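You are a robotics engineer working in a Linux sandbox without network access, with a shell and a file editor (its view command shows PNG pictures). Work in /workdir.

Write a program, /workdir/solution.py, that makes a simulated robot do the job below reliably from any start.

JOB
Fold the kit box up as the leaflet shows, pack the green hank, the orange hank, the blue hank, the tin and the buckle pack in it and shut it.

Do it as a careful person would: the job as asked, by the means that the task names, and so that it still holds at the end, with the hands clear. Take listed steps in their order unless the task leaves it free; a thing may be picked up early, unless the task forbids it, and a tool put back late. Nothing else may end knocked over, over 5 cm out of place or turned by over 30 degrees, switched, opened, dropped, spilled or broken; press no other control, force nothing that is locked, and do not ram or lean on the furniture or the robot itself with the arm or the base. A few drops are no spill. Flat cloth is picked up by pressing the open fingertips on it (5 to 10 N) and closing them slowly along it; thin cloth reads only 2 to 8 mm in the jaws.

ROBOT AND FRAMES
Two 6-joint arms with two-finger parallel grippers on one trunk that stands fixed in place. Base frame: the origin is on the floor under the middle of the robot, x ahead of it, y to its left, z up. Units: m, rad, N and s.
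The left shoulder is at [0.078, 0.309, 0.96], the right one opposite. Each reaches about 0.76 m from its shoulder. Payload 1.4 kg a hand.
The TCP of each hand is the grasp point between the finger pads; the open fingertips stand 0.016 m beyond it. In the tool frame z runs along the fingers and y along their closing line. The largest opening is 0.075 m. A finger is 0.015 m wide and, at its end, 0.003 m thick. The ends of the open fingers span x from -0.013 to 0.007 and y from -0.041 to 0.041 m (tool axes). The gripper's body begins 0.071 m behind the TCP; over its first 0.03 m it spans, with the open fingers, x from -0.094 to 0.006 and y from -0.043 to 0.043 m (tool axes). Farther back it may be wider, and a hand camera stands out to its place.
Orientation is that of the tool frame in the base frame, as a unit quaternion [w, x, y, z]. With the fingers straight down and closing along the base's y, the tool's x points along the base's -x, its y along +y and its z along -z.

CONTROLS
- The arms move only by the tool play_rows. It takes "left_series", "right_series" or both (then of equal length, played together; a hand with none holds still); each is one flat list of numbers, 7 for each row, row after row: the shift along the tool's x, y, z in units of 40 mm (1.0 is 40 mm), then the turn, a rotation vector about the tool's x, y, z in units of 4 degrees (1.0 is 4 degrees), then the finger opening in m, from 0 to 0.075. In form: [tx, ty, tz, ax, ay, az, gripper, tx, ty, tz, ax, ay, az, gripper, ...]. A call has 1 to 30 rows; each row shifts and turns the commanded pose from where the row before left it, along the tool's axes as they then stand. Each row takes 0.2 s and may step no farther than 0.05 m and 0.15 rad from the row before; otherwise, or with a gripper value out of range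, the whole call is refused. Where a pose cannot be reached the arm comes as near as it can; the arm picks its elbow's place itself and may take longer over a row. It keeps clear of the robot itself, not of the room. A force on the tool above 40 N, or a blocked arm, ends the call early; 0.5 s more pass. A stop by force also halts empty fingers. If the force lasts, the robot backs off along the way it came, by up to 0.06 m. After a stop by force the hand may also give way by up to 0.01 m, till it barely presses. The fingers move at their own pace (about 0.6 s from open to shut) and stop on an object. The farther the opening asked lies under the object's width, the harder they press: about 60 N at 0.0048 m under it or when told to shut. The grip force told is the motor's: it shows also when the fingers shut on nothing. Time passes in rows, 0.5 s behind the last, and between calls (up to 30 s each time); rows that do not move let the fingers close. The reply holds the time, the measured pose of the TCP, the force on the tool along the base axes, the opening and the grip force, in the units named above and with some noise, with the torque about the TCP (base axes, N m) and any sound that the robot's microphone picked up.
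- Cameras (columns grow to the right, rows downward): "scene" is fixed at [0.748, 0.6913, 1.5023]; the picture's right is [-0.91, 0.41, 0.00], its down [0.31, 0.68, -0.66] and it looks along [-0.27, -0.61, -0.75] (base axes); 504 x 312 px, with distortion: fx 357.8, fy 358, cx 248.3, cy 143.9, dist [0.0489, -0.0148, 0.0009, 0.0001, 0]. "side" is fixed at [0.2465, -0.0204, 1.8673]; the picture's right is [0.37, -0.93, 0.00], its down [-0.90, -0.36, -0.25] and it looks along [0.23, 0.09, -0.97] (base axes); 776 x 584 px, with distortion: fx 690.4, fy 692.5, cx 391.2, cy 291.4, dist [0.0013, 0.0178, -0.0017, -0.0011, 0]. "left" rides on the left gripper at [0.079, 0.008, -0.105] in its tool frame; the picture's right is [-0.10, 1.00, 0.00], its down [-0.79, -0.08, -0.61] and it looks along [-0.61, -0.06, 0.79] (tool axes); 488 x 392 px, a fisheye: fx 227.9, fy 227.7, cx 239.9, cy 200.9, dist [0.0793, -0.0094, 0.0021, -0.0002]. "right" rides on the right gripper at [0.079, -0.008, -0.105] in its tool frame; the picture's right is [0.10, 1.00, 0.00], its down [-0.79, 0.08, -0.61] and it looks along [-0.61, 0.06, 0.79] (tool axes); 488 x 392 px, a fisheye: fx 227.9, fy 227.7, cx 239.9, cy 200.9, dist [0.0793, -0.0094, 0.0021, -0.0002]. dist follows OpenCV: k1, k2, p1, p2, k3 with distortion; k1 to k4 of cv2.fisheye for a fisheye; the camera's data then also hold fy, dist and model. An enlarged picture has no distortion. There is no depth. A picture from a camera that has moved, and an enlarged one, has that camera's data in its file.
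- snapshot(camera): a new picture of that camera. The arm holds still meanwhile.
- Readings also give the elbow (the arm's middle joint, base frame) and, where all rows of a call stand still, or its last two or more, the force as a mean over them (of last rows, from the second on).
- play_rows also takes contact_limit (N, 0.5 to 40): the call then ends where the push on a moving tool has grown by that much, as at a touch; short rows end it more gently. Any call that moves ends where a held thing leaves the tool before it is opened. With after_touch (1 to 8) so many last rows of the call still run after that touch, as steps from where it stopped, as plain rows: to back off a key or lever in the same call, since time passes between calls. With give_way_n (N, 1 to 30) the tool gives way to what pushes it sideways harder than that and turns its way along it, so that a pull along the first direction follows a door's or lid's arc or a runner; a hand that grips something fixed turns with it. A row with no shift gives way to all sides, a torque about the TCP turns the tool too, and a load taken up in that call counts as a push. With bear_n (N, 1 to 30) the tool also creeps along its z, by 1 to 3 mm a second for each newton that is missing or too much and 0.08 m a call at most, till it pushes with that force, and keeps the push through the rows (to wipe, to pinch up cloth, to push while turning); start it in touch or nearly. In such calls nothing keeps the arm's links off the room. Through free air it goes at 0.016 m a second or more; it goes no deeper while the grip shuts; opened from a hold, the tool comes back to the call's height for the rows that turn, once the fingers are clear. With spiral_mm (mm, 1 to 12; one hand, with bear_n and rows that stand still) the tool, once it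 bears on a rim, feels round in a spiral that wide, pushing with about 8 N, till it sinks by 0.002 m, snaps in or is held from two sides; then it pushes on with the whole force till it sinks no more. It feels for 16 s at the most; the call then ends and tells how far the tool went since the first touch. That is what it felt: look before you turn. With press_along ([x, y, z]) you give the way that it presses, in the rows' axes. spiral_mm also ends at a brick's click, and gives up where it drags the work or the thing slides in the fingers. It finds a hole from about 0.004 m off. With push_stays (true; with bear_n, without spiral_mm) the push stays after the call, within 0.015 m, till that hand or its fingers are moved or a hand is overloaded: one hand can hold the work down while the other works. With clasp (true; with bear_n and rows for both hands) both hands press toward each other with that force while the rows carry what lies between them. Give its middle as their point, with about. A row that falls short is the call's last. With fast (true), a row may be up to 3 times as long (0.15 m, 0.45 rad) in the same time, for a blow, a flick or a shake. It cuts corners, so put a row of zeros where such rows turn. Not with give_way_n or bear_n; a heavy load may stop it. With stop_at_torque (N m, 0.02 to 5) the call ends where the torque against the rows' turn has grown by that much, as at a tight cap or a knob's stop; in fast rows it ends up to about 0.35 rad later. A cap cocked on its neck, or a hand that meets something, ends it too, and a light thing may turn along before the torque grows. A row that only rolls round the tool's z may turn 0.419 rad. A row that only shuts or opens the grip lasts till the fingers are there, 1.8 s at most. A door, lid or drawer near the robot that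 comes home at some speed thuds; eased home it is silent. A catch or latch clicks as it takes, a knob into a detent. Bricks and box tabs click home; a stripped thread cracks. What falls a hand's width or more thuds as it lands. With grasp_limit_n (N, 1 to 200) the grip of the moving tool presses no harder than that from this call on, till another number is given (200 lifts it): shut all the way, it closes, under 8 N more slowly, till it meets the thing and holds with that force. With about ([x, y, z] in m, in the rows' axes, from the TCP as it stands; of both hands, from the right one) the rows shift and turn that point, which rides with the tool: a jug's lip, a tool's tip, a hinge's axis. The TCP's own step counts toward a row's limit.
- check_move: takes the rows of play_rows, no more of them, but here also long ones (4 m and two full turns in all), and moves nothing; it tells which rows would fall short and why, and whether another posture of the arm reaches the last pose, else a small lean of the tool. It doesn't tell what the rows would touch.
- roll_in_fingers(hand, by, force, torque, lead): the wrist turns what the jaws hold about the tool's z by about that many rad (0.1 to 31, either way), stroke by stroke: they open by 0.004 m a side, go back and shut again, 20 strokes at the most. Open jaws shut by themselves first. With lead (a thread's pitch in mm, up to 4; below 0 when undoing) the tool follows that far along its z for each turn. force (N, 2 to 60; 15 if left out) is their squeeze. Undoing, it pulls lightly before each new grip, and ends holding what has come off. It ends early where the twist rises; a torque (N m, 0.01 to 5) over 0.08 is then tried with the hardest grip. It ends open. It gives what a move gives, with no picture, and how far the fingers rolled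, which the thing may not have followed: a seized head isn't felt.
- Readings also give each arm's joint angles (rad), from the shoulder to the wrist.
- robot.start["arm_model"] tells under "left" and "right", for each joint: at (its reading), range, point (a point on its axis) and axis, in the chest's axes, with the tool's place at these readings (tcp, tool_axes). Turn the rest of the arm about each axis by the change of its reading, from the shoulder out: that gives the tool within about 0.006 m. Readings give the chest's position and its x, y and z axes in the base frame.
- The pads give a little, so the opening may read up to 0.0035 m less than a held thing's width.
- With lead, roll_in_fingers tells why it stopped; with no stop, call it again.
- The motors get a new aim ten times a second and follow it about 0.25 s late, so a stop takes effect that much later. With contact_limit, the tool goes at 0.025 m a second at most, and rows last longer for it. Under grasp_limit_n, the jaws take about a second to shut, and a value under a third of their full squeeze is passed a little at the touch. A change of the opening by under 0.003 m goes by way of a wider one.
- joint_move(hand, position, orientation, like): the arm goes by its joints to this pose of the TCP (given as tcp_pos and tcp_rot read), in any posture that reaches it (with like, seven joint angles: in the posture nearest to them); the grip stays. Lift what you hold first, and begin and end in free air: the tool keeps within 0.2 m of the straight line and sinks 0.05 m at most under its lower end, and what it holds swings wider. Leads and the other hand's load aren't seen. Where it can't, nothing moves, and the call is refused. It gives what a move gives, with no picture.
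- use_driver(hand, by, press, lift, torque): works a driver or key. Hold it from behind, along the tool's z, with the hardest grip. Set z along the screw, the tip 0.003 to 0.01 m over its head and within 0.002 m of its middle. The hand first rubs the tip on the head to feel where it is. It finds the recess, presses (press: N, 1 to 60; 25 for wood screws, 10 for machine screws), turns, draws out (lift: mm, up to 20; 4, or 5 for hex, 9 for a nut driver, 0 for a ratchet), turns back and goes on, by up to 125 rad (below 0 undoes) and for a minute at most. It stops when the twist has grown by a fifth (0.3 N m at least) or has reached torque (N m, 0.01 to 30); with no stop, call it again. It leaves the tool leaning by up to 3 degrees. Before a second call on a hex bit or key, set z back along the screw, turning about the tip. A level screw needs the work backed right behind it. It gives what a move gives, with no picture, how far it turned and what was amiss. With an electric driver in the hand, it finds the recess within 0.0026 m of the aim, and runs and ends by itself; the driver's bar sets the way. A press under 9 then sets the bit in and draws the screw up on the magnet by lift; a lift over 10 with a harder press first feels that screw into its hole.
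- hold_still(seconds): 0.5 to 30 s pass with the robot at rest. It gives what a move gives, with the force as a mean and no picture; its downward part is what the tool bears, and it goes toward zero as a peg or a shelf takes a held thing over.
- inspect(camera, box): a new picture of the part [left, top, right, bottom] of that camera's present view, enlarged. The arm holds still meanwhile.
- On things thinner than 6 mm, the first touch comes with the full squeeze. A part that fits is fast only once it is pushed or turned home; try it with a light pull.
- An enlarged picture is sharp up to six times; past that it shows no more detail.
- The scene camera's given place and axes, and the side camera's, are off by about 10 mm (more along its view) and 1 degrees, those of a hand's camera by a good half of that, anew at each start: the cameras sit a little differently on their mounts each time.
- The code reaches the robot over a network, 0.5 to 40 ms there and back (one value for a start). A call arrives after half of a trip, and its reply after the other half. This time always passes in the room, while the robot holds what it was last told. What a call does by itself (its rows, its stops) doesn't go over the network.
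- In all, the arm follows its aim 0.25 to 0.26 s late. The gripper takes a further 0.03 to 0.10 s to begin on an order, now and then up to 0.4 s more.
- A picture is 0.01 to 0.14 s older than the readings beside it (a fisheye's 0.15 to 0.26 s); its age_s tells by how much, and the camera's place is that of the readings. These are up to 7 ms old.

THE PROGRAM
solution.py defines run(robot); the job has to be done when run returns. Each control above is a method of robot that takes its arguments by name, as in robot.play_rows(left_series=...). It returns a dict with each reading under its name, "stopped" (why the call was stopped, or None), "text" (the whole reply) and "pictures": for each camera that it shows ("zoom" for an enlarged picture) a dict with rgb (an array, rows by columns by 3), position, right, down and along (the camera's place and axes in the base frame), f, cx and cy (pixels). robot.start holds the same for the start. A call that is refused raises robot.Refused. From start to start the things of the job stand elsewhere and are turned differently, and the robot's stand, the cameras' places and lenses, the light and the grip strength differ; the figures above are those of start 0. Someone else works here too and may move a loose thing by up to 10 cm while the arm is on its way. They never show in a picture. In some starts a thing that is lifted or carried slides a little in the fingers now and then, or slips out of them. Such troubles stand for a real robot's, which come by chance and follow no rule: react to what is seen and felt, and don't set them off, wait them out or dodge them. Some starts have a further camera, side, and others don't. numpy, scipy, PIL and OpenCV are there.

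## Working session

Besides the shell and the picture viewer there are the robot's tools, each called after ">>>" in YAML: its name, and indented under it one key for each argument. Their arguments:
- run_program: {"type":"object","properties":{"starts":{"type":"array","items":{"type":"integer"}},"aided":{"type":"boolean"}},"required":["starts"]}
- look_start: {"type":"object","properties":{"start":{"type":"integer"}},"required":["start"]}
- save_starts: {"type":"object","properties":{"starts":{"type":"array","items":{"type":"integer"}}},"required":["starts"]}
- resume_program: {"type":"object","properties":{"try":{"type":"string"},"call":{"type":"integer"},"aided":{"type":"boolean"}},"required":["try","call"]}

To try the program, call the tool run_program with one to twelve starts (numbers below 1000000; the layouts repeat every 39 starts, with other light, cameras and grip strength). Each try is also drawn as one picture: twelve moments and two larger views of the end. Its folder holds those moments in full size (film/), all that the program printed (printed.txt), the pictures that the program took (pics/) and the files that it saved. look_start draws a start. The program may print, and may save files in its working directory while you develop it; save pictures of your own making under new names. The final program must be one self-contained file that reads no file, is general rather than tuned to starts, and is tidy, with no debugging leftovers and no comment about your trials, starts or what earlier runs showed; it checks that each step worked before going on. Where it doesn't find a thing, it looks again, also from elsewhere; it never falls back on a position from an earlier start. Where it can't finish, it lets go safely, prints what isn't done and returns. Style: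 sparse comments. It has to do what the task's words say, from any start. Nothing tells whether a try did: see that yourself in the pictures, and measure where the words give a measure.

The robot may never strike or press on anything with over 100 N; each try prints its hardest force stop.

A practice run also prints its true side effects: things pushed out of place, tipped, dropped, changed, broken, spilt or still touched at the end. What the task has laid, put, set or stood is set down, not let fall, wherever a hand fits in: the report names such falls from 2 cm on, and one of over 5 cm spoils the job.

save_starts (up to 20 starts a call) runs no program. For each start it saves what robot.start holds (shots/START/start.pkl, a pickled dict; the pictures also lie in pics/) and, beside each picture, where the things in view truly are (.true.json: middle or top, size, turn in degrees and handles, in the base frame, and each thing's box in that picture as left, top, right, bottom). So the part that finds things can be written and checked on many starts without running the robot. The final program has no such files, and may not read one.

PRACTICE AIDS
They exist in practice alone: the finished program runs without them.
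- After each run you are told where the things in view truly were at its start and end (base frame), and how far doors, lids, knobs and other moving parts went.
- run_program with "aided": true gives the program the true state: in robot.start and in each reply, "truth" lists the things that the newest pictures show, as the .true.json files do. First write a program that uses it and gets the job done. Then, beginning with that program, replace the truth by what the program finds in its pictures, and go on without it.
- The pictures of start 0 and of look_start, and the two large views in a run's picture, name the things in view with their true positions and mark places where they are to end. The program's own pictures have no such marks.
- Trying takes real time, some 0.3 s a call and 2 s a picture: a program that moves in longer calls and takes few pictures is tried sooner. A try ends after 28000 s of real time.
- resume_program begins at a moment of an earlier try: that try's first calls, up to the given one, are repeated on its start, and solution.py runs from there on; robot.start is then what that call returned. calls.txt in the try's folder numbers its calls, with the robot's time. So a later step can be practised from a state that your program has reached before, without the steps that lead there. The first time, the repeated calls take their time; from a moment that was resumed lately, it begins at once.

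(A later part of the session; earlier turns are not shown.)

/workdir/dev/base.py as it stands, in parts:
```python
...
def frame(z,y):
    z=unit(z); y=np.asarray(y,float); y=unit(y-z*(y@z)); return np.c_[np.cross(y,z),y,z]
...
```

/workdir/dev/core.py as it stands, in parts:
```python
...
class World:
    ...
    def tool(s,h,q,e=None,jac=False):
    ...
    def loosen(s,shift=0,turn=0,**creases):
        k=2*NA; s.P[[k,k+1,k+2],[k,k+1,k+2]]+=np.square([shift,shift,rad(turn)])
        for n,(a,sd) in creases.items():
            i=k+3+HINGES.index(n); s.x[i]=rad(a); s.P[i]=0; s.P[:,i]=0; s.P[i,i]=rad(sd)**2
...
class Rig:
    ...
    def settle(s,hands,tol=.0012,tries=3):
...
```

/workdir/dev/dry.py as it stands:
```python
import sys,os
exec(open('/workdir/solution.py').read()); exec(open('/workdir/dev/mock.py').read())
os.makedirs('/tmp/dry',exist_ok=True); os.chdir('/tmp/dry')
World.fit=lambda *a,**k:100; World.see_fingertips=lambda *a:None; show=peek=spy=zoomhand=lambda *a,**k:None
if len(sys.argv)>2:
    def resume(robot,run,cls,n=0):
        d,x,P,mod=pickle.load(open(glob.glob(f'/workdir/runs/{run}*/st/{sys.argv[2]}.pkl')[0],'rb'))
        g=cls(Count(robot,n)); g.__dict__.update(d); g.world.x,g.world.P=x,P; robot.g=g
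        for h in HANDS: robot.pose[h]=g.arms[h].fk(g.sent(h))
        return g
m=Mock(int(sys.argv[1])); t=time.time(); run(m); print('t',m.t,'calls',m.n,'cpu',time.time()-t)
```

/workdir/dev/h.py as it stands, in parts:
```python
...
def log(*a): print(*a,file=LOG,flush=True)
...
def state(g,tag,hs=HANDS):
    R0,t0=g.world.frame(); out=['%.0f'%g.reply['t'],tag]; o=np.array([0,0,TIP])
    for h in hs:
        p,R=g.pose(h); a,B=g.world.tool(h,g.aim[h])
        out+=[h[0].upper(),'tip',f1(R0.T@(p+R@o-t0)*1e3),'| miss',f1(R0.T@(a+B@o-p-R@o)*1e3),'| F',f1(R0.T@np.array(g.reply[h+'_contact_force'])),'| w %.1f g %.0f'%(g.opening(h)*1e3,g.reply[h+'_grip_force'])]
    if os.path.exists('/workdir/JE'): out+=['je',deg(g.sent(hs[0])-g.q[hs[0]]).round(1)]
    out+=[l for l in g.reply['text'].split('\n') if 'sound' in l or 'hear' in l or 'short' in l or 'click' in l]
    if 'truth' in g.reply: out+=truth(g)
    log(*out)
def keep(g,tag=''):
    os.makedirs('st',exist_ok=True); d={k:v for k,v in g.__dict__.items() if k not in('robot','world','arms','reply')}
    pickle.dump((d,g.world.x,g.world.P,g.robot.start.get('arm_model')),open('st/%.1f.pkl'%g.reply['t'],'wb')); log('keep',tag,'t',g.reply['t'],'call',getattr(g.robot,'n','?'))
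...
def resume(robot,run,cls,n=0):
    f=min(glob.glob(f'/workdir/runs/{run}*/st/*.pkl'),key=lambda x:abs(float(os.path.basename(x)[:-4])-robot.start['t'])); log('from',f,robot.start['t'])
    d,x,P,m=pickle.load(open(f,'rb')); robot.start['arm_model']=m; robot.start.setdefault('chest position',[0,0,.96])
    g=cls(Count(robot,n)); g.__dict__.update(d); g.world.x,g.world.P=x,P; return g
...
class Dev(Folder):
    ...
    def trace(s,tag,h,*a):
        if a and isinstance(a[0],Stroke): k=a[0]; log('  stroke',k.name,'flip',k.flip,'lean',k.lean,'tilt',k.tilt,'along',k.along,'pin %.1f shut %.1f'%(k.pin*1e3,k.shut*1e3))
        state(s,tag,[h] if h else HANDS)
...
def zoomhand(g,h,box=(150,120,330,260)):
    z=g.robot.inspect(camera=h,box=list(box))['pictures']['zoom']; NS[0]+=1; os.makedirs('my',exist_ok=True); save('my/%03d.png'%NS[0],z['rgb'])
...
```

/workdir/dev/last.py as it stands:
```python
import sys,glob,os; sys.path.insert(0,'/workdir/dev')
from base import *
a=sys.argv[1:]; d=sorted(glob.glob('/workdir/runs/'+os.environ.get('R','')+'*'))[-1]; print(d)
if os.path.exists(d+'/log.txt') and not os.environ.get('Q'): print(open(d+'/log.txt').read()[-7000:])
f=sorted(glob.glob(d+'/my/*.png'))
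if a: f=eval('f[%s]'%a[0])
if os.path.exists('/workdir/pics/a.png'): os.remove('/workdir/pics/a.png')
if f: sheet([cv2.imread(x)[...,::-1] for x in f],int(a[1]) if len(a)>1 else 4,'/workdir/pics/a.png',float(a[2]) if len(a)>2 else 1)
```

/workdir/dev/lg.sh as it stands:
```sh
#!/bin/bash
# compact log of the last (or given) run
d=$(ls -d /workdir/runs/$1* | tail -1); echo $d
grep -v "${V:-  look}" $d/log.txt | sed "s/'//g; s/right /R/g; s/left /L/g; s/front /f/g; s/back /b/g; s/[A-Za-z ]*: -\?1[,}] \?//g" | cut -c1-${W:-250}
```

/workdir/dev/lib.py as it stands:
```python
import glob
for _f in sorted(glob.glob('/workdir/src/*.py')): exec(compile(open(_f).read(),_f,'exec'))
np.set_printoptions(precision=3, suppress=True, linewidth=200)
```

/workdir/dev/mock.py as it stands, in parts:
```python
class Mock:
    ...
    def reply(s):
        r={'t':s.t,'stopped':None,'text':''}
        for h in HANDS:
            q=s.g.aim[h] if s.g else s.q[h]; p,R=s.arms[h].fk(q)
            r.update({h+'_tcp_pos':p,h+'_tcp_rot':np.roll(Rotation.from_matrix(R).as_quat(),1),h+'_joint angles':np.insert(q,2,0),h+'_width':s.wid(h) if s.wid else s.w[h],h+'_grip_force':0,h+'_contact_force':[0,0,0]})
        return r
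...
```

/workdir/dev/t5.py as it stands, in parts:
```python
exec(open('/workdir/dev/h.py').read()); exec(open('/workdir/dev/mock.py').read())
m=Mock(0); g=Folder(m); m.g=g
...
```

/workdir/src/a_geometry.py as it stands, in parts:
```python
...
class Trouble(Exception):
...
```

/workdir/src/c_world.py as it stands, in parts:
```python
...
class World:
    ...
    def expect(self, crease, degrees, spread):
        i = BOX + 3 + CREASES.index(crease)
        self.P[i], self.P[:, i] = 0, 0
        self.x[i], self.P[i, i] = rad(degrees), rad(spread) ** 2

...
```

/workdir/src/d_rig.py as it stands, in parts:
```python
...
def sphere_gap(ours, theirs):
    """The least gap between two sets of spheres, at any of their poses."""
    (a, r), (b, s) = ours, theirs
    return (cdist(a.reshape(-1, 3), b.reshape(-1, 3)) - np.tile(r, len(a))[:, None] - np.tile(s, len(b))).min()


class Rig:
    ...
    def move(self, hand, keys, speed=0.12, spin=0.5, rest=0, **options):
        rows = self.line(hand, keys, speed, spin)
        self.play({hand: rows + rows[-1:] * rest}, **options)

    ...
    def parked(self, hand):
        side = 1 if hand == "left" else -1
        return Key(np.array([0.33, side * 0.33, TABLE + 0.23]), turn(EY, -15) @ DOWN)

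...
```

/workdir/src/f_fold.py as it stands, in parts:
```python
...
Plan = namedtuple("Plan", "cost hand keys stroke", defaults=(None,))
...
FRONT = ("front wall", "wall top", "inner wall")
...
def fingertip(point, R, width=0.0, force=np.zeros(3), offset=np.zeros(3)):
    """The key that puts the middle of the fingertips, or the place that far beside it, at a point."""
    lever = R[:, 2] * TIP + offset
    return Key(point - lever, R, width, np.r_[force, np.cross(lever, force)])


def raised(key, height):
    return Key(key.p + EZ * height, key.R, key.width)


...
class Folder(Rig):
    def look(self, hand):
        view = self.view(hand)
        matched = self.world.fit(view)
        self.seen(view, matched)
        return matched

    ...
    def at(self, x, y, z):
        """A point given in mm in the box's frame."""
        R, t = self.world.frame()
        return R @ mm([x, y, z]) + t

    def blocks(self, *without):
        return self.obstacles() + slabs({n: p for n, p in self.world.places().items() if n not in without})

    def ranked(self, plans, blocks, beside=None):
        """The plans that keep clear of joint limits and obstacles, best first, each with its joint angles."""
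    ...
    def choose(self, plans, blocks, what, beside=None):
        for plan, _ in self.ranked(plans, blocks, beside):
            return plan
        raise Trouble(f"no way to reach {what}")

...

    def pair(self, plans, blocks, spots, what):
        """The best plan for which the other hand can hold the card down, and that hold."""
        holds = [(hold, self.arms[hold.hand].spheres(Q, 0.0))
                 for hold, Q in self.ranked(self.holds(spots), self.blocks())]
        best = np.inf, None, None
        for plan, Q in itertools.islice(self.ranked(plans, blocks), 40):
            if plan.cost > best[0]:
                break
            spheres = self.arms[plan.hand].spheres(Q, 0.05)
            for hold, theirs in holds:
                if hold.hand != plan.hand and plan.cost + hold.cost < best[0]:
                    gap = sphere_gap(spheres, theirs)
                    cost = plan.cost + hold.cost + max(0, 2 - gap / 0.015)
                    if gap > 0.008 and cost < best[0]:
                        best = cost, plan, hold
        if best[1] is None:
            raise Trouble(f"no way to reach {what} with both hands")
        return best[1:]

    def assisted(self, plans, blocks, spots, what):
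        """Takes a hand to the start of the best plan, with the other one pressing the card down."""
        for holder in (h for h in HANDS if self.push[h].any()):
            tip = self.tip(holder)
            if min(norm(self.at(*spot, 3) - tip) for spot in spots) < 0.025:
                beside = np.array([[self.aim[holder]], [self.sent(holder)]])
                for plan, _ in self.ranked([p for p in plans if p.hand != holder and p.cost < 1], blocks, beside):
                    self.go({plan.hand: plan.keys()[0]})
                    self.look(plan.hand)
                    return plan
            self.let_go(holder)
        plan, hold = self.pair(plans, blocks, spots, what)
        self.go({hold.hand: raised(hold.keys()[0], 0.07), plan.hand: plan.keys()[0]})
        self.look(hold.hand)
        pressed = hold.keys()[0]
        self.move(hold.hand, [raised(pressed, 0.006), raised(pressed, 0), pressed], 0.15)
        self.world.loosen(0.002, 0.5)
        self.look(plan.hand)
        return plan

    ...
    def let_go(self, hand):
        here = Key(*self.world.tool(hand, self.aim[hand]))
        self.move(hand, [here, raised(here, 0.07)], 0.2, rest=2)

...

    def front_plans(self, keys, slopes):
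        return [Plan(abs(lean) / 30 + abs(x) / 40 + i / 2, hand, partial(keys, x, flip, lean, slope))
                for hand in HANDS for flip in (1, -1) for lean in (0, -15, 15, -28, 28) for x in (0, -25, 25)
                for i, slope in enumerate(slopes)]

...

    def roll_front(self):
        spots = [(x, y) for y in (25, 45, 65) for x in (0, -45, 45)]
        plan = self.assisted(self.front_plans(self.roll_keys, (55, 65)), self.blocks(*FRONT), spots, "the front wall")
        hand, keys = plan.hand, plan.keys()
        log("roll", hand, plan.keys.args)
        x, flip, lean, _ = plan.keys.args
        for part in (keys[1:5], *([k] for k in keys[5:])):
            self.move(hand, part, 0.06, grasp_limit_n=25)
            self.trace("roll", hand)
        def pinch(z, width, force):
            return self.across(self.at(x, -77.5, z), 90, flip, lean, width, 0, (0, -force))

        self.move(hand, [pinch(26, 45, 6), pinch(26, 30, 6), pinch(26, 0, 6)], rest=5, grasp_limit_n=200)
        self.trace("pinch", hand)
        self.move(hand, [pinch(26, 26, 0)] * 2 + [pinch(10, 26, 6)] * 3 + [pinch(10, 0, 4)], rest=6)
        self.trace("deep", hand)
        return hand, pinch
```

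```bash
cd /workdir; W=330 dev/lg.sh 047; cat runs/047_start10/log.txt | grep -i -c click
```

```text
/workdir/runs/047_start10
from /workdir/runs/045_start10/st/344.6.pkl 344.6
348 grip 9 16 L tip 84 -77 64 | miss 1 -0 0 | F -1 0 0 | w 0.1 g 19 R tip -0 -80 29 | miss 0 1 0 | F -1 -1 16 | w 8.7 g 11 {wall top: 60, inner wall: 119, fwall: 90, Rfear: 90, Lfear: 90, Rside: 88, Lside: 88, Rbear: 85, Lbear: 89} [(0.426, -0.032, -6.0, 0)]
p_force: 11.0
right_joint angles: [0.527, 0.623, 0.0, 1.792, 0.473, 1.752, 0.564]
right_elbow: [0.212, -0.2148, 1.1755]
Rjoints allow a turn about the tools z of: [1.396, -1.047]
chest position: [0.0, 0.0001, 0.9602]
chest axes: [[1.0, 0.0, 0.0002], [0.0, 1.0, -0.0001], [-0.0002, 0.0001, 1.0]]
350 grip 6 16 L tip 84 -77 64 | miss 1 -0 -0 | F -2 -1 -1 | w 0.1 g 19 R tip -3 -81 20 | miss 3 2 9 | F 2 2 10 | w 9.0 g 6 {inner wall: 119, fwall: 90, wall top: 60, Rfear: 90, Lfear: 90, Rside: 88, Lside: 88, Rbear: 85, Lbear: 89} [(0.426, -0.033, -6.0, 0)]
ip_force: 6.5
right_joint angles: [0.529, 0.641, 0.0, 1.805, 0.452, 1.751, 0.567]
right_elbow: [0.2152, -0.212, 1.1718]
Rjoints allow a turn about the tools z of: [1.396, -1.047]
chest position: [0.0, 0.0001, 0.9602]
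chest axes: [[1.0, 0.0, 0.0001], [0.0, 1.0, -0.0001], [-0.0001, 0.0001, 1.0]]
353 grip 6 22 L tip 85 -77 64 | miss 1 -0 -0 | F -0 -1 -1 | w 0.1 g 19 R tip -11 -87 6 | miss 11 8 23 | F 3 2 10 | w 9.1 g 7 {fwall: 90, inner wall: 119, wall top: 60, Rfear: 90, Lfear: 90, Rside: 88, Lside: 88, Rbear: 85, Lbear: 88} [(0.421, -0.037, -7.0, 0)]
t_grip_force: 7.0
right_joint angles: [0.529, 0.672, 0.0, 1.819, 0.45, 1.747, 0.574]
right_elbow: [0.2198, -0.2059, 1.1677]
Rjoints allow a turn about the tools z of: [1.396, -0.698]
chest position: [0.0001, 0.0001, 0.9602]
chest axes: [[1.0, 0.0, 0.0], [0.0, 1.0, -0.0001], [0.0, 0.0001, 1.0]]
356 grip 4 22 L tip 85 -77 64 | miss 0 -0 -0 | F -1 0 -1 | w 0.1 g 19 R tip -11 -87 6 | miss 11 8 23 | F 3 1 9 | w 9.1 g 7 {fwall: 90, inner wall: 119, wall top: 60, Rfear: 90, Lfear: 90, Rside: 88, Lside: 88, Rbear: 85, Lbear: 88} [(0.421, -0.037, -7.0, 0)]
_grip_force: 7.1
right_joint angles: [0.529, 0.672, 0.0, 1.819, 0.449, 1.747, 0.574]
right_elbow: [0.2198, -0.2059, 1.1677]
Rjoints allow a turn about the tools z of: [1.396, -0.698]
chest position: [0.0001, 0.0001, 0.9602]
chest axes: [[1.0, 0.0, 0.0], [0.0, 1.0, -0.0001], [0.0, 0.0001, 1.0]]
360 open L tip 85 -77 64 | miss 0 -0 -0 | F -1 0 0 | w 0.1 g 19 R tip -6 -84 23 | miss 6 5 6 | F -2 -0 -2 | w 30.0 g 3 {inner wall: 109, fwall: 89, wall top: 44, Rfear: 90, Rside: 88, Lfear: 90, Lside: 88, Rbear: 84, Lbear: 88} [(0.422, -0.046, -7.0, 2)]
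361 off L tip 85 -77 65 | miss 0 -1 -1 | F -1 -0 -0 | w 0.1 g 19 R tip -0 -82 96 | miss 0 3 3 | F -0 0 -3 | w 29.5 g 1 {inner wall: 110, fwall: 89, wall top: 45, Rfear: 90, Rside: 88, Lfear: 90, Lside: 88, Rbear: 84, Lbear: 88} [(0.421, -0.042, -10.0, 31)]
369 press 0 L tip -115 345 215 | miss 3 -2 0 | F 3 0 1 | w 0.1 g 19 R tip -44 -107 3 | miss 44 29 52 | F 3 2 6 | w 15.4 g 5 {fwall: 90, inner wall: 120, wall top: 54, Lfear: 90, Rfear: 90, Lside: 88, Rside: 88, Lbear: 88, Rbear: 84} [(0.406, -0.056, -6.0, 0)]
4
right_grip_force: 4.8
right_joint angles: [0.531, 0.686, 0.0, 1.813, 0.595, 1.735, 0.572]
right_elbow: [0.2234, -0.2069, 1.1657]
Rjoints allow a turn about the tools z of: [1.396, -2.793]
chest position: [0.0001, 0.0001, 0.9602]
chest axes: [[1.0, 0.0, 0.0], [0.0, 1.0, 0.0], [0.0, 0.0, 1.0]]
371 off L tip -115 345 214 | miss 3 -2 0 | F 2 -0 1 | w 0.1 g 19 R tip -2 -83 123 | miss 2 5 2 | F -0 1 -2 | w 10.7 g 5 {fwall: 90, inner wall: 120, wall top: 57, Lfear: 90, Rfear: 90, Lside: 88, Rside: 88, Lbear: 88, Rbear: 84} [(0.448, -0.037, -6.0, 5)]
375 press 56 L tip -115 345 214 | miss 4 -2 0 | F 3 1 1 | w 0.1 g 19 R tip 13 -99 2 | miss 43 21 53 | F 1 1 8 | w 10.8 g 2 {fwall: 90, inner wall: 120, wall top: 59, Lfear: 90, Rfear: 90, Lside: 88, Rside: 88, Lbear: 88, Rbear: 84} [(0.463, -0.052, -5.0, 0)]
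ip_force: 2.5
right_joint angles: [0.454, 0.84, 0.0, 1.529, 0.707, 1.703, 0.487]
right_elbow: [0.2575, -0.2039, 1.1366]
Rjoints allow a turn about the tools z of: [1.571, -2.618]
chest position: [0.0, 0.0001, 0.9602]
chest axes: [[1.0, 0.0, 0.0001], [0.0, 1.0, -0.0001], [-0.0001, 0.0001, 1.0]]
378 off L tip -115 345 214 | miss 4 -2 0 | F 3 -1 1 | w 0.1 g 19 R tip 53 -80 123 | miss 3 2 2 | F -1 0 -2 | w 10.8 g 4 {fwall: 90, inner wall: 120, Lfear: 90, wall top: 59, Rfear: 90, Lside: 88, Rside: 88, Lbear: 88, Rbear: 84} [(0.503, -0.04, -6.0, 5)]
382 press -56 L tip -115 345 214 | miss 4 -2 0 | F 3 0 1 | w 0.1 g 18 R tip -101 -114 10 | miss 45 36 45 | F 0 1 3 | w 10.8 g 5 {fwall: 90, inner wall: 120, wall top: 60, Lfear: 90, Rfear: 90, Lside: 88, Rside: 88, Lbear: 88, Rbear: 84} [(0.349, -0.055, -6.0, 2)]
08
right_grip_force: 4.8
right_joint angles: [0.621, 0.543, 0.0, 2.037, 0.541, 1.754, 0.665]
right_elbow: [0.1851, -0.208, 1.1863]
Rjoints allow a turn about the tools z of: [1.396, -2.793]
chest position: [0.0001, 0.0001, 0.9602]
chest axes: [[1.0, 0.0, 0.0], [0.0, 1.0, 0.0], [0.0, 0.0, 1.0]]
384 off L tip -116 345 214 | miss 4 -2 0 | F 2 -2 1 | w 0.1 g 18 R tip -59 -83 121 | miss 3 5 4 | F 0 1 -3 | w 8.8 g 34 {fwall: 90, inner wall: 120, wall top: 60, Lfear: 90, Rfear: 90, Lside: 88, Rside: 88,Lbear: 88} [(0.392, -0.03, -6.0, 4)]
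keep  t 384.2 call 199
0
```

```bash
cd /workdir; python3 - <<'E'
s=open('src/f_fold.py').read()
i=s.index('    def roll_front(self):')
s=s[:i]+'''    def pinch_key(self, x, flip, lean, width, force):
        return self.across(self.at(x, -78, 28), 90, flip, lean, width, 0, (0, -force))

    def ridge_plans(self, places):
        """Plans to press on the front wall's top, best with the fingertips' width across it."""
        def keys(x, R, force):
            pressed = fingertip(self.at(x, -77, 57), R, force=-EZ * force)
            return [raised(pressed, 0.03), pressed]

        across = self.world.frame()[0][:, 1]
        return [Plan(lean / 30 + 1.5 * abs(R[:, 1] @ across), hand, partial(keys, x, R, 27 - lean / 8))
                for x in places for lean, R in STANCES for hand in HANDS]

    def roll_front(self):
        pressers, plans = self.partners(self.ridge_plans((-75, 75))), []
        for plan, Q in self.ranked(self.front_plans(self.roll_keys, (55, 65), (-55, 55)), self.blocks(*FRONT)):
            cost, presser = self.partner(plan.hand, Q[:, -1:], pressers)
            if presser:
                plans.append(plan._replace(cost=plan.cost / 2 + cost, stroke=presser))
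        spots = [(x, y) for y in (25, 45, 65) for x in (0, -45, 45)]
        plan = self.assisted(plans, self.blocks(*FRONT), spots, "the front wall")
        hand, keys, presser = plan.hand, plan.keys(), plan.stroke
        log("roll", hand, plan.keys.args, plan.cost, presser.cost, presser.keys.args)
        pinch = partial(self.pinch_key, *plan.keys.args[:3])
        self.move(hand, keys[1:], 0.06, grasp_limit_n=25)
        self.trace("roll", hand)
        self.move(hand, [pinch(45, 6), pinch(30, 6), pinch(0, 6)], rest=5)
        self.trace("pinch", hand)
        self.move(hand, [pinch(0, 2)])
        for name in (*FRONT, "left side", "right side", "left front ear", "right front ear"):
            self.world.expect(name, 89, 1.5)
        self.let_go(presser.hand)
        self.world.loosen(0.004, 1.5)
        self.go({presser.hand: raised(presser.keys()[1], 0.05)})
        self.look(presser.hand)
        self.trace("above", None)
        return hand, pinch, presser
'''
old=s[s.index('    def pair(self'):s.index('    def assisted')]
new='''    def partners(self, plans):
        return [(plan, self.arms[plan.hand].spheres(Q, 0.0)) for plan, Q in self.ranked(plans, self.blocks())]

    def partner(self, hand, Q, partners):
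        """The cheapest partner that keeps clear of this hand's postures, with its cost."""
        spheres, best = self.arms[hand].spheres(Q, 0.05), (np.inf, None)
        for plan, theirs in partners:
            if plan.hand != hand and plan.cost < best[0]:
                gap = sphere_gap(spheres, theirs)
                cost = plan.cost + max(0, 2 - gap / 0.015)
                if gap > 0.008 and cost < best[0]:
                    best = cost, plan
        return best

    def pair(self, plans, blocks, spots, what):
        """The best plan for which the other hand can hold the card down, and that hold."""
        holds, best = self.partners(self.holds(spots)), (np.inf, None, None)
        for plan, Q in itertools.islice(self.ranked(plans, blocks), 40):
            if plan.cost > best[0]:
                break
            cost, hold = self.partner(plan.hand, Q, holds)
            if plan.cost + cost < best[0]:
                best = plan.cost + cost, plan, hold
        if best[1] is None:
            raise Trouble(f"no way to reach {what} with both hands")
        return best[1:]

'''
s=s.replace(old,new)
s=s.replace("def front_plans(self, keys, slopes):","def front_plans(self, keys, slopes, places=(0, -25, 25)):").replace("for x in (0, -25, 25)\n","for x in places\n")
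open('src/f_fold.py','w').write(s)
s=open('dev/h.py').read()
s=s.replace("if 'sound' in l or 'hear' in l or 'short' in l or 'click' in l]","if not l.startswith(('left','right','chest','t:'))]")
open('dev/h.py','w').write(s)
E
ls runs/039_start10/st
cat > solution.py <<'E'
exec(open('/workdir/dev/h.py').read())
def run(robot):
    g=resume(robot,'039',Dev,149)
    try:
      h,pinch,pr=g.roll_front(); o=pr.hand; keep(g)
      k=pr.keys()[1]
      g.move(o,[raised(k,0.01)],rest=2); g.settle(o); zoomhand(g,o,(170,170,330,290))
      g.move(o,[raised(k,0),k],rest=2); state(g,'press')
      g.move(h,[pinch(0,8)],rest=10,grasp_limit_n=7); state(g,'relax')
      zoomhand(g,o,(170,170,330,290))
      g.move(h,[pinch(16,0)]*2,rest=3); state(g,'open'); keep(g)
    except Trouble as e: log(e)
E
python3 dev/dry.py 10 312.5 | cut -c1-200
```

```text
270.2.pkl
294.6.pkl
312.5.pkl
  look 0 left 100.00 {'front wall': 34, 'wall top': 4, 'inner wall': 28, 'left side': 75, 'left front ear': 86, 'left back ear': 84, 'right side': 74, 'right front ear': 87, 'right back ear': 86} [414
  look 0 right 100.00 {'front wall': 34, 'wall top': 4, 'inner wall': 28, 'left side': 75, 'left front ear': 86, 'left back ear': 84, 'right side': 74, 'right front ear': 87, 'right back ear': 86} [41
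roll right (-55, 1, -28, 55) 2.6855350308667516 1.5313683642000848 (75, array([[-0.5  , -0.866, -0.   ],
       [-0.75 ,  0.433, -0.5  ],
       [ 0.433, -0.25 , -0.866]]), 23.25)
11 roll R tip -55 -85 32 | miss 0 0 0 | F 0 0 0 | w 66.0 g 0 
14 pinch R tip -55 -78 28 | miss 0 0 -0 | F 0 0 0 | w 0.0 g 0 
  look 0 left 100.00 {'front wall': 89, 'wall top': 89, 'inner wall': 89, 'left side': 89, 'left front ear': 89, 'left back ear': 84, 'right side': 89, 'right front ear': 89, 'right back ear': 86} [41
20 above L tip 75 -77 107 | miss -0 -0 -0 | F 0 0 0 | w 0.0 g 0 R tip -55 -78 28 | miss 0 0 -0 | F 0 0 0 | w 0.0 g 0 
keep  t 20.000000000000004 call 160
23 press L tip 75 -77 57 | miss 0 0 0 | F 0 0 0 | w 0.0 g 0 R tip -55 -78 28 | miss 0 0 -0 | F 0 0 0 | w 0.0 g 0 
26 relax L tip 75 -77 57 | miss 0 0 0 | F 0 0 0 | w 0.0 g 0 R tip -55 -78 28 | miss 0 0 -0 | F 0 0 0 | w 0.0 g 0 
28 open L tip 75 -77 57 | miss 0 0 0 | F 0 0 0 | w 0.0 g 0 R tip -55 -78 28 | miss 0 0 -0 | F 0 0 0 | w 16.0 g 0 
keep  t 28.000000000000004 call 164
t 28.000000000000004 calls 12 cpu 2.1837873458862305
```

>>> resume_program:
  try: "039_start10"
  call: 149
  aided: true

```text
start 10: the program ran to its end; ended at 326 s after 6 calls; force stops 0; side effects: kit is still touched; kit inner is still touched; picture: runs/048_start10/film.png
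truly, at the start (base frame, m): kit box middle [0.41, -0.068, 0.741], turned 4.0 degrees; green hank middle [0.61, -0.254, 0.75], turned 169.0 degrees; kit box inside top [0.41, -0.066, 0.743], turned 4.0 degrees; orange hank middle [0.394, -0.451, 0.75], turned 175.0 degrees; blue hank middle [0.473, 0.386, 0.75], turned 14.0 degrees; tin middle [0.353, -0.39, 0.749], turned 160.0 degrees; buckle pack middle [0.289, 0.377, 0.749], turned -29.0 degrees; cord end fuser plug middle [0.28, 0.553, 0.83], turned 180.0 degrees; kit box left front ear middle [0.29, -0.185, 0.741], turned to -0.0 degrees (shut 90.0, open 0.0); kit box inner wall middle [0.422, -0.235, 0.741], turned to -0.0 degrees (shut 90.0, open 0.0); kit box wall top middle [0.42, -0.206, 0.741], turned to -0.0 degrees (shut 90.0, open 0.0); top right parts cabinet drawer middle [0.495, 0.665, 0.904], slid to 0.0 (shut 0.0, open 0.125); kit box front wall middle [0.418, -0.176, 0.741], turned to -0.0 degrees (shut 90.0, open 0.0); middle right parts cabinet drawer middle [0.495, 0.665, 0.84], slid to 0.0 (shut 0.0, open 0.125); kit box left side middle [0.282, -0.078, 0.741], turned to 0.0 degrees (shut 90.0, open 0.0); cord end fuser cord middle [0.279, 0.641, 0.76]
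truly, at the end (base frame, m): kit box middle [0.427, -0.032, 0.741], turned -6.0 degrees; green hank middle [0.61, -0.254, 0.75], turned 169.0 degrees; kit box inside top [0.427, -0.03, 0.743], turned -6.0 degrees; orange hank middle [0.394, -0.451, 0.75], turned 175.0 degrees; blue hank middle [0.473, 0.386, 0.75], turned 14.0 degrees; tin middle [0.353, -0.39, 0.749], turned 160.0 degrees; buckle pack middle [0.289, 0.377, 0.749], turned -29.0 degrees; kit box left front ear middle [0.341, -0.099, 0.774], turned to 95.7 degrees (shut 90.0, open 0.0); kit box wall top middle [0.419, -0.111, 0.798], turned to 7.2 degrees (shut 90.0, open 0.0); kit box inner wall middle [0.421, -0.085, 0.802], turned to 80.3 degrees (shut 90.0, open 0.0); kit box front wall middle [0.418, -0.113, 0.768], turned to 91.3 degrees (shut 90.0, open 0.0); kit box back wall middle [0.438, 0.076, 0.741], turned to 0.1 degrees (shut 90.0, open 0.0); kit box right back ear middle [0.509, 0.04, 0.77], turned to 85.1 degrees (shut 90.0, open 0.0); kit box left back ear middle [0.357, 0.055, 0.774], turned to 88.8 degrees (shut 90.0, open 0.0); kit box left side middle [0.32, -0.021, 0.767], turned to 77.2 degrees (shut 90.0, open 0.0); kit box right side middle [0.53, -0.043, 0.768], turned to 85.8 degrees (shut 90.0, open 0.0)
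truly, parts that move: kit box left front ear turns from 90 (shut) to 0 (open) degrees: -0 at the start, -0.4 to 171.1 on the way, 95.7 at the end; kit box inner wall turns from 90 (shut) to 0 (open) degrees: -0 at the start, -0.1 to 80.3 on the way, 80.3 at the end; kit box wall top turns from 90 (shut) to 0 (open) degrees: -0 at the start, -0.4 to 11.9 on the way, 7.2 at the end; top right parts cabinet drawer slides from 0 (shut) to 125 (open) mm: 0 at the start, 0 to 0 on the way, 0 at the end; kit box front wall turns from 90 (shut) to 0 (open) degrees: -0 at the start, -1.8 to 91.3 on the way, 91.3 at the end; middle right parts cabinet drawer slides from 0 (shut) to 125 (open) mm: 0 at the start, 0 to 0 on the way, 0 at the end; kit box left side turns from 90 (shut) to 0 (open) degrees: 0 at the start, 0 to 86.3 on the way, 77.2 at the end; kit box lid flap turns from 90 (shut) to 0 (open) degrees: 0 at the start, 0 to 0.4 on the way, 0.4 at the end
```

```bash
cd /workdir; V=zzz W=330 dev/lg.sh 048; cat runs/048_start10/calls.txt | tail -7; W=300 dev/lg.sh 042 | head -20
```

```text
/workdir/runs/048_start10
from /workdir/runs/039_start10/st/312.5.pkl 312.6
  look 1 L0.80 {fwall: 35, wall top: 4, inner wall: 27, Lside: 75, Lfear: 87, Lbear: 84, Rside: 74, Rfear: 88, Rbear: 86} [413.795 -23.964  -5.092]
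  look 2 R0.90 {fwall: 35, wall top: 4, inner wall: 26, Lside: 75, Lfear: 87, Lbear: 90, Rside: 74, Rfear: 88, Rbear: 86} [414.409 -22.529  -5.116]
roll R(-55, 1, -28, 55) 2.6855350308667516 1.5313683642000848 (75, array([[-0.5  , -0.866, -0.   ],
       [-0.75 ,  0.433, -0.5  ],
       [ 0.433, -0.25 , -0.866]]), 23.25)
an arm fell short of its aim
149 312.6 s snapshot
150 315.4 s play_rows
151 318.7 s play_rows
152 318.8 s snapshot
153 320.9 s play_rows
154 320.9 s snapshot
155 326.0 s play_rows
/workdir/runs/042_start10
from /workdir/runs/039_start10/st/312.5.pkl 312.6
roll R(0, 1, 15, 55)
318 roll R tip -1 -82 84 | miss 1 -10 -2 | F -10 -6 1 | w 53.8 g 0 {inner wall: 32, wall top: 9, Lbear: 89, Lside: 74, fwall: 90, Rfear: 90, Lfear: 91, Rbear: 85, Rside: 86} [(0.427, -0.032, -6.0, 0)]
319 roll R tip 1 -70 67 | miss -1 -9 5 | F -8 -4 4 | w 62.0 g 0 {inner wall: 53, wall top: 16, fwall: 90, Lbear: 89, Lside: 76, Rfear: 90, Lfear: 96, Rbear: 85, Rside: 86} [(0.427, -0.032, -6.0, 0)]
320 roll R tip 1 -74 57 | miss -1 -2 -2 | F -8 -4 14 | w 72.4 g 2 {wall top: 10, inner wall: 73, fwall: 91, Lbear: 89, Lside: 77, Rfear: 93, Lfear: 95, Rside: 86, Rbear: 85} [(0.427, -0.032, -6.0, 0)]
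321 roll R tip 1 -76 52 | miss -1 -4 -12 | F -5 -0 18 | w 72.2 g 3 {wall top: 8, inner wall: 83, fwall: 91, Lbear: 89, Lside: 78, Rfear: 92, Lfear: 95, Rside: 86, Rbear: 85} [(0.427, -0.032, -6.0, 0)]
322 roll R tip 1 -78 52 | miss -1 -7 -20 | F -2 5 16 | w 66.8 g 3 {wall top: 9, inner wall: 90, fwall: 88, Lbear: 89, Lside: 79, Rfear: 89, Lfear: 91, Rside: 86, Rbear: 85} [(0.427, -0.032, -6.0, 0)]
325 pinch R tip 0 -75 44 | miss -0 -3 -18 | F -3 -4 12 | w 18.7 g 52 {wall top: 17, inner wall: 118, fwall: 90, Lbear: 89, Lside: 84, Rfear: 90, Lfear: 90, Rside: 86, Rbear: 85} [(0.427, -0.032, -6.0, 0)]
329 deep R tip -1 -77 37 | miss 1 -1 -27 | F 8 2 16 | w 13.3 g 44 {wall top: 36, inner wall: 124, fwall: 90, Lside: 86, Lbear: 89, Rfear: 90, Lfear: 90, Rside: 87, Rbear: 85} [(0.427, -0.032, -6.0, 0)]
keep deep t 328.9 call 158
331 press R tip -1 -79 32 | miss 1 2 -24 | F 1 -2 28 | w 8.2 g 46 {wall top: 55, inner wall: 123, fwall: 91, Lside: 88, Lbear: 89, Rfear: 90, Lfear: 90, Rside: 88, Rbear: 85} [(0.427, -0.032, -6.0, 0)]
333 light R tip -1 -79 33 | miss 1 2 -25 | F 2 -1 19 | w 8.6 g 16 {wall top: 58, inner wall: 120, fwall: 90, Lside: 88, Lbear: 89, Rfear: 90, Lfear: 90, Rside: 88, Rbear: 85} [(0.427, -0.032, -6.0, 0)]
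0.7 (-80, array([[-0.711, -0.232,  0.663],
       [-0.589,  0.711, -0.383],
       [-0.383, -0.663, -0.643]]))
an arm fell short of its aim
```

```bash
cd /workdir; python3 - <<'E'
s=open('src/d_rig.py').read()
s=s.replace('''            if why:
''','''            if why:
                log("WHY", [l for l in self.reply["text"].split("\\n") if not l.startswith(("left", "right", "chest", "t:")) or "short" in l])
''')
open('src/d_rig.py','w').write(s)
s=open('src/f_fold.py').read()
s=s.replace('''        self.move(hand, keys[1:], 0.06, grasp_limit_n=25)
        self.trace("roll", hand)
        self.move(hand, [pinch(45, 6), pinch(30, 6), pinch(0, 6)], rest=5)
''','''        for part in (keys[1:5], *([k] for k in keys[5:])):
            self.move(hand, part, 0.06, grasp_limit_n=200)
            self.trace("roll", hand)
        self.move(hand, [pinch(45, 15), pinch(30, 15), pinch(0, 15)], rest=5)
''')
open('src/f_fold.py','w').write(s)
E
cat runs/042_start10/solution.py; cat runs/044_start10/solution.py | head -20
```

```text
exec(open('/workdir/dev/h.py').read())
def run(robot):
    g=resume(robot,'039',Dev,149)
    try:
      h,pinch=g.roll_front(); keep(g,'deep')
      g.move(h,[pinch(8,0,18)],rest=3); state(g,'press',[h])
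      g.move(h,[pinch(8,0,10)],rest=4,grasp_limit_n=14); state(g,'light',[h])
      o=other(h); g.let_go(o)
      def keys(x,R): 
          k=fingertip(g.at(x,-76.5,58),R,0.,-EZ*24); return [raised(k,.03),k]
      plans=[Plan(lean/100+abs(abs(x)-60)/100,o,partial(keys,x,upright(yaw,lean,turn(EZ,way)@EX))) for x in (-80,-60,60,80) for lean in (20,30,40,50) for way in range(0,360,30) for yaw in range(0,360,30)]
      p=g.choose(plans,g.blocks(*FRONT),'top',np.array([[g.aim[h]],[g.sent(h)]])); K=p.keys(); log(p.cost,p.keys.args)
      for n,a in zip(FRONT,(90,62,118)): g.world.expect(n,a,3)
      for n in ('left side','right side'): g.world.expect(n,88,2)
      g.go({o:K[0]}); g.look(o); K=p.keys(); g.move(o,[raised(K[1],.006)],rest=1); g.settle(o); state(g,'over'); keep(g,'over')
      for F in (8,16,24,30):
          g.move(o,[fingertip(g.at(p.keys.args[0],-76.5,56),K[1].R,0.,-EZ*F)],rest=3); state(g,'top %d'%F)
      zoomhand(g,h,(130,120,370,330))
    except Trouble as e: log(e)
exec(open('/workdir/dev/h.py').read())
def run(robot):
    g=resume(robot,'042',Dev,158); h='right'
    def key(th,F,z=31): 
        w=(9+26*np.sin(rad(th)))/np.cos(rad(th)); return g.across(g.at(0,-73.5,z),90+th,1,-8,w,1,(0,-F))._replace(width=0)
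    try:
      g.let_go('left'); g.go({'left':g.parked('left')})
      g.move(h,[key(0,22)],rest=3,grasp_limit_n=200); state(g,'press',[h])
      for th in (8,16,24,32):
          g.move(h,[key(th,22,31-th/5)],rest=3); state(g,'pitch %d'%th,[h]); log(deg(np.arcsin(g.pose(h)[1][:,2]@g.world.frame()[0][:,1])))
      zoomhand(g,h,(130,120,370,330))
      g.move(h,[key(0,10)],rest=3); state(g,'back',[h])
      g.move(h,[key(0,0)._replace(width=.04)]*3,rest=3); state(g,'open',[h])
      g.move(h,[key(0,0,90)._replace(width=.04)],rest=3); state(g,'up',[h]); zoomhand(g,h,(130,120,370,330))
    except Trouble as e: log(e)
```

>>> resume_program:
  try: "039_start10"
  call: 149
  aided: true

```text
start 10: the program ran to its end; ended at 328 s after 9 calls; force stops 0; side effects: kit is still touched; kit inner is still touched; picture: runs/049_start10/film.png
truly, at the start (base frame, m): kit box middle [0.41, -0.068, 0.741], turned 4.0 degrees; green hank middle [0.61, -0.254, 0.75], turned 169.0 degrees; kit box inside top [0.41, -0.066, 0.743], turned 4.0 degrees; orange hank middle [0.394, -0.451, 0.75], turned 175.0 degrees; blue hank middle [0.473, 0.386, 0.75], turned 14.0 degrees; tin middle [0.353, -0.39, 0.749], turned 160.0 degrees; buckle pack middle [0.289, 0.377, 0.749], turned -29.0 degrees; cord end fuser plug middle [0.28, 0.553, 0.83], turned 180.0 degrees; kit box left front ear middle [0.29, -0.185, 0.741], turned to -0.0 degrees (shut 90.0, open 0.0); kit box inner wall middle [0.422, -0.235, 0.741], turned to -0.0 degrees (shut 90.0, open 0.0); kit box wall top middle [0.42, -0.206, 0.741], turned to -0.0 degrees (shut 90.0, open 0.0); top right parts cabinet drawer middle [0.495, 0.665, 0.904], slid to 0.0 (shut 0.0, open 0.125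); kit box front wall middle [0.418, -0.176, 0.741], turned to -0.0 degrees (shut 90.0, open 0.0); middle right parts cabinet drawer middle [0.495, 0.665, 0.84], slid to 0.0 (shut 0.0, open 0.125); kit box left side middle [0.282, -0.078, 0.741], turned to 0.0 degrees (shut 90.0, open 0.0); cord end fuser cord middle [0.279, 0.641, 0.76]
truly, at the end (base frame, m): kit box middle [0.427, -0.032, 0.741], turned -6.0 degrees; green hank middle [0.61, -0.254, 0.75], turned 169.0 degrees; kit box inside top [0.427, -0.03, 0.743], turned -6.0 degrees; orange hank middle [0.394, -0.451, 0.75], turned 175.0 degrees; blue hank middle [0.473, 0.386, 0.75], turned 14.0 degrees; tin middle [0.353, -0.39, 0.749], turned 160.0 degrees; buckle pack middle [0.289, 0.377, 0.749], turned -29.0 degrees; kit box left front ear middle [0.341, -0.099, 0.774], turned to 95.1 degrees (shut 90.0, open 0.0); kit box wall top middle [0.418, -0.112, 0.798], turned to 8.6 degrees (shut 90.0, open 0.0); kit box inner wall middle [0.421, -0.085, 0.8], turned to 82.4 degrees (shut 90.0, open 0.0); kit box front wall middle [0.418, -0.113, 0.768], turned to 91.0 degrees (shut 90.0, open 0.0); kit box back wall middle [0.438, 0.076, 0.741], turned to 0.1 degrees (shut 90.0, open 0.0); kit box right back ear middle [0.509, 0.041, 0.77], turned to 85.1 degrees (shut 90.0, open 0.0); kit box left back ear middle [0.357, 0.055, 0.774], turned to 88.8 degrees (shut 90.0, open 0.0); kit box left side middle [0.32, -0.021, 0.768], turned to 77.8 degrees (shut 90.0, open 0.0); kit box right side middle [0.53, -0.043, 0.768], turned to 85.8 degrees (shut 90.0, open 0.0)
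truly, parts that move: kit box left front ear turns from 90 (shut) to 0 (open) degrees: -0 at the start, -0 to 95.1 on the way, 95.1 at the end; kit box inner wall turns from 90 (shut) to 0 (open) degrees: -0 at the start, -0 to 82.4 on the way, 82.4 at the end; kit box wall top turns from 90 (shut) to 0 (open) degrees: -0 at the start, -0 to 14.4 on the way, 8.6 at the end; top right parts cabinet drawer slides from 0 (shut) to 125 (open) mm: 0 at the start, 0 to 0 on the way, 0 at the end; kit box front wall turns from 90 (shut) to 0 (open) degrees: -0 at the start, -0 to 91 on the way, 91 at the end; middle right parts cabinet drawer slides from 0 (shut) to 125 (open) mm: 0 at the start, 0 to 0 on the way, 0 at the end; kit box left side turns from 90 (shut) to 0 (open) degrees: 0 at the start, 0 to 77.8 on the way, 77.8 at the end; kit box left back ear turns from 90 (shut) to 0 (open) degrees: 88.8 at the start, 88.8 to 88.8 on the way, 88.8 at the end
```

```bash
cd /workdir; W=430 dev/lg.sh
```

```text
/workdir/runs/049_start10
from /workdir/runs/039_start10/st/312.5.pkl 312.6
roll R(-55, 1, -28, 55) 2.6855350308667516 1.5313683642000848 (75, array([[-0.5  , -0.866, -0.   ],
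       [-0.75 ,  0.433, -0.5  ],
       [ 0.433, -0.25 , -0.866]]), 23.25)
324 roll R tip -55 -78 88 | miss -0 -13 -6 | F -3 -4 -0 | w 54.1 g 0 {inner wall: 33, Lfear: 91, wall top: 9, Rbear: 85, Lbear: 89, fwall: 90, Rside: 86, Lside: 75} [(0.427, -0.032, -6.0, 0)]
325 roll R tip -58 -69 73 | miss 3 -10 -0 | F -2 -3 4 | w 62.2 g 0 {Lfear: 95, inner wall: 50, wall top: 14, fwall: 90, Rbear: 85, Lbear: 89, Lside: 76, Rside: 86} [(0.427, -0.032, -6.0, 0)]
327 roll R tip -61 -73 56 | miss 6 -4 -2 | F -1 -1 15 | w 72.6 g 2 {Lfear: 94, wall top: 8, inner wall: 77, fwall: 91, Rbear: 85, Lbear: 89, Lside: 77, Rside: 86} [(0.427, -0.032, -6.0, 0)]
WHY ["Rhand out of reach, approached as far as the arm can: row 2 (row 2: the arm would meet the robots body; short by 0.018 m and 0.105 rad)"]
an arm fell short of its aim
```

```bash
cd /workdir; cat >> dev/h.py <<'E'
class Null:
    def __init__(s,r): s.start=r.start; s.Refused=r.Refused
    def __getattr__(s,n): return lambda **k:{**s.start,'stopped':None,'text':''}
E
cat > solution.py <<'E'
exec(open('/workdir/dev/h.py').read())
def run(robot):
    d,x,P,m=pickle.load(open('/workdir/runs/045_start10/st/344.6.pkl','rb'))
    g=resume(robot,'045',Dev,190); h='right'; o='left'; real=g.robot; g.robot=Null(real)
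    def key(F,lean=-15): return g.across(g.at(0,-79,29),90,1,lean,0,0,(0,-F))
    R=g.world.tool(o,g.aim[o])[1]
    def top(F): g.move(o,[fingertip(g.at(85,-79,56),R,0.,-EZ*F)],rest=3)
    top(8); top(15)
    for G in (9,6,4): g.move(h,[key(16)],rest=10,grasp_limit_n=G)
    top(18)
    g.move(h,[key(0)._replace(width=.02)]*3,rest=3)
    g.robot=real
    try:
      g.let_go(o); state(g,'o off')
      g.let_go(h); state(g,'off'); g.go({o:g.parked(o)}); g.world.loosen(.003,1); g.look(h); keep(g)
      for x,F in ((0,18),(0,27),(56,27),(-56,27)):
        p=g.choose([p for p in g.ridge_plans([x]) if p.hand==h],g.blocks(*FRONT),'x'); k=p.keys()[1]; k=fingertip(g.at(x,-77,57),k.R,0.,-EZ*F); log(p.cost)
        g.go({h:raised(k,.03)}); g.move(h,[raised(k,.006)],rest=1); g.settle(h)
        if F<20: zoomhand(g,h,(170,170,330,290))
        g.move(h,[raised(k,0),k],rest=4); state(g,'press %d %d'%(x,F),[h])
        g.let_go(h); state(g,'off',[h])
      keep(g)
    except Trouble as e: log(e)
E
python3 dev/dry.py 10 344.6 | tail -3 | cut -c1-200
```

```text
37 off R tip -56 -77 127 | miss 0 0 0 | F 0 0 0 | w 0.0 g 0 
keep  t 37.3 call 210
t 37.3 calls 19 cpu 0.23932504653930664
```

>>> resume_program:
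  try: "046_start10"
  call: 190
  aided: true

```text
start 10: the program ran to its end; ended at 362 s after 1 calls; force stops 0; side effects: none; picture: runs/050_start10/film.png
truly, at the start (base frame, m): kit box middle [0.41, -0.068, 0.741], turned 4.0 degrees; green hank middle [0.61, -0.254, 0.75], turned 169.0 degrees; kit box inside top [0.41, -0.066, 0.743], turned 4.0 degrees; orange hank middle [0.394, -0.451, 0.75], turned 175.0 degrees; blue hank middle [0.473, 0.386, 0.75], turned 14.0 degrees; tin middle [0.353, -0.39, 0.749], turned 160.0 degrees; buckle pack middle [0.289, 0.377, 0.749], turned -29.0 degrees; cord end fuser plug middle [0.28, 0.553, 0.83], turned 180.0 degrees; kit box left front ear middle [0.29, -0.185, 0.741], turned to -0.0 degrees (shut 90.0, open 0.0); kit box inner wall middle [0.422, -0.235, 0.741], turned to -0.0 degrees (shut 90.0, open 0.0); kit box wall top middle [0.42, -0.206, 0.741], turned to -0.0 degrees (shut 90.0, open 0.0); top right parts cabinet drawer middle [0.495, 0.665, 0.904], slid to 0.0 (shut 0.0, open 0.125); kit box front wall middle [0.418, -0.176, 0.741], turned to -0.0 degrees (shut 90.0, open 0.0); middle right parts cabinet drawer middle [0.495, 0.665, 0.84], slid to 0.0 (shut 0.0, open 0.125); kit box left side middle [0.282, -0.078, 0.741], turned to 0.0 degrees (shut 90.0, open 0.0); cord end fuser cord middle [0.279, 0.641, 0.76]
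truly, at the end (base frame, m): kit box middle [0.425, -0.033, 0.741], turned -6.0 degrees; green hank middle [0.61, -0.254, 0.75], turned 169.0 degrees; kit box inside top [0.425, -0.032, 0.743], turned -6.0 degrees; orange hank middle [0.394, -0.451, 0.75], turned 175.0 degrees; blue hank middle [0.473, 0.386, 0.75], turned 14.0 degrees; tin middle [0.353, -0.39, 0.749], turned 160.0 degrees; buckle pack middle [0.289, 0.377, 0.749], turned -29.0 degrees; kit box front wall middle [0.417, -0.115, 0.768], turned to 89.8 degrees (shut 90.0, open 0.0); kit box inner wall middle [0.418, -0.108, 0.771], turned to 107.5 degrees (shut 90.0, open 0.0); kit box wall top middle [0.418, -0.111, 0.796], turned to 71.3 degrees (shut 90.0, open 0.0); kit box left front ear middle [0.345, -0.104, 0.769], turned to 89.6 degrees (shut 90.0, open 0.0); kit box right side middle [0.527, -0.043, 0.768], turned to 88.4 degrees (shut 90.0, open 0.0); kit box left side middle [0.323, -0.023, 0.768], turned to 88.4 degrees (shut 90.0, open 0.0); kit box right back ear middle [0.506, 0.04, 0.769], turned to 85.0 degrees (shut 90.0, open 0.0); kit box left back ear middle [0.36, 0.052, 0.769], turned to 88.7 degrees (shut 90.0, open 0.0); kit box back wall middle [0.436, 0.075, 0.742], turned to 0.1 degrees (shut 90.0, open 0.0)
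truly, parts that move: kit box left front ear turns from 90 (shut) to 0 (open) degrees: -0 at the start, -0 to 90 on the way, 89.6 at the end; kit box inner wall turns from 90 (shut) to 0 (open) degrees: -0 at the start, -0 to 119.9 on the way, 107.5 at the end; kit box wall top turns from 90 (shut) to 0 (open) degrees: -0 at the start, -0 to 76.3 on the way, 71.3 at the end; top right parts cabinet drawer slides from 0 (shut) to 125 (open) mm: 0 at the start, 0 to 0 on the way, 0 at the end; kit box front wall turns from 90 (shut) to 0 (open) degrees: -0 at the start, -0 to 90.5 on the way, 89.8 at the end; middle right parts cabinet drawer slides from 0 (shut) to 125 (open) mm: 0 at the start, 0 to 0 on the way, 0 at the end; kit box left side turns from 90 (shut) to 0 (open) degrees: 0 at the start, 0 to 88.6 on the way, 88.4 at the end; kit box right side turns from 90 (shut) to 0 (open) degrees: 87.9 at the start, 87.9 to 89 on the way, 88.4 at the end
```

```bash
cd /workdir; W=330 dev/lg.sh; Q=1 python3 dev/last.py ':' 2 1
```

```text
/workdir/runs/050_start10
from /workdir/runs/045_start10/st/344.6.pkl 359.8
WHY [Lhand out of reach, approached as far as the arm can: row 7 (row 7: the arm would meet the other arm; short by 0.017 m and 0.0 rad)]
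an arm fell short of its aim
/workdir/runs/050_start10
```

```bash
cd /workdir; python3 - <<'E'
s=open('solution.py').read()
s=s.replace("""      g.let_go(o); state(g,'o off')
      g.let_go(h); state(g,'off'); g.go""","""      g.let_go(h); g.go({h:raised(key(0,-15),.08)._replace(p=key(0).p+[-.03,-.06,.12])}); state(g,'h off')
      g.let_go(o); state(g,'off'); g.go""")
open('solution.py','w').write(s)
E
```

```text
(no output)
```

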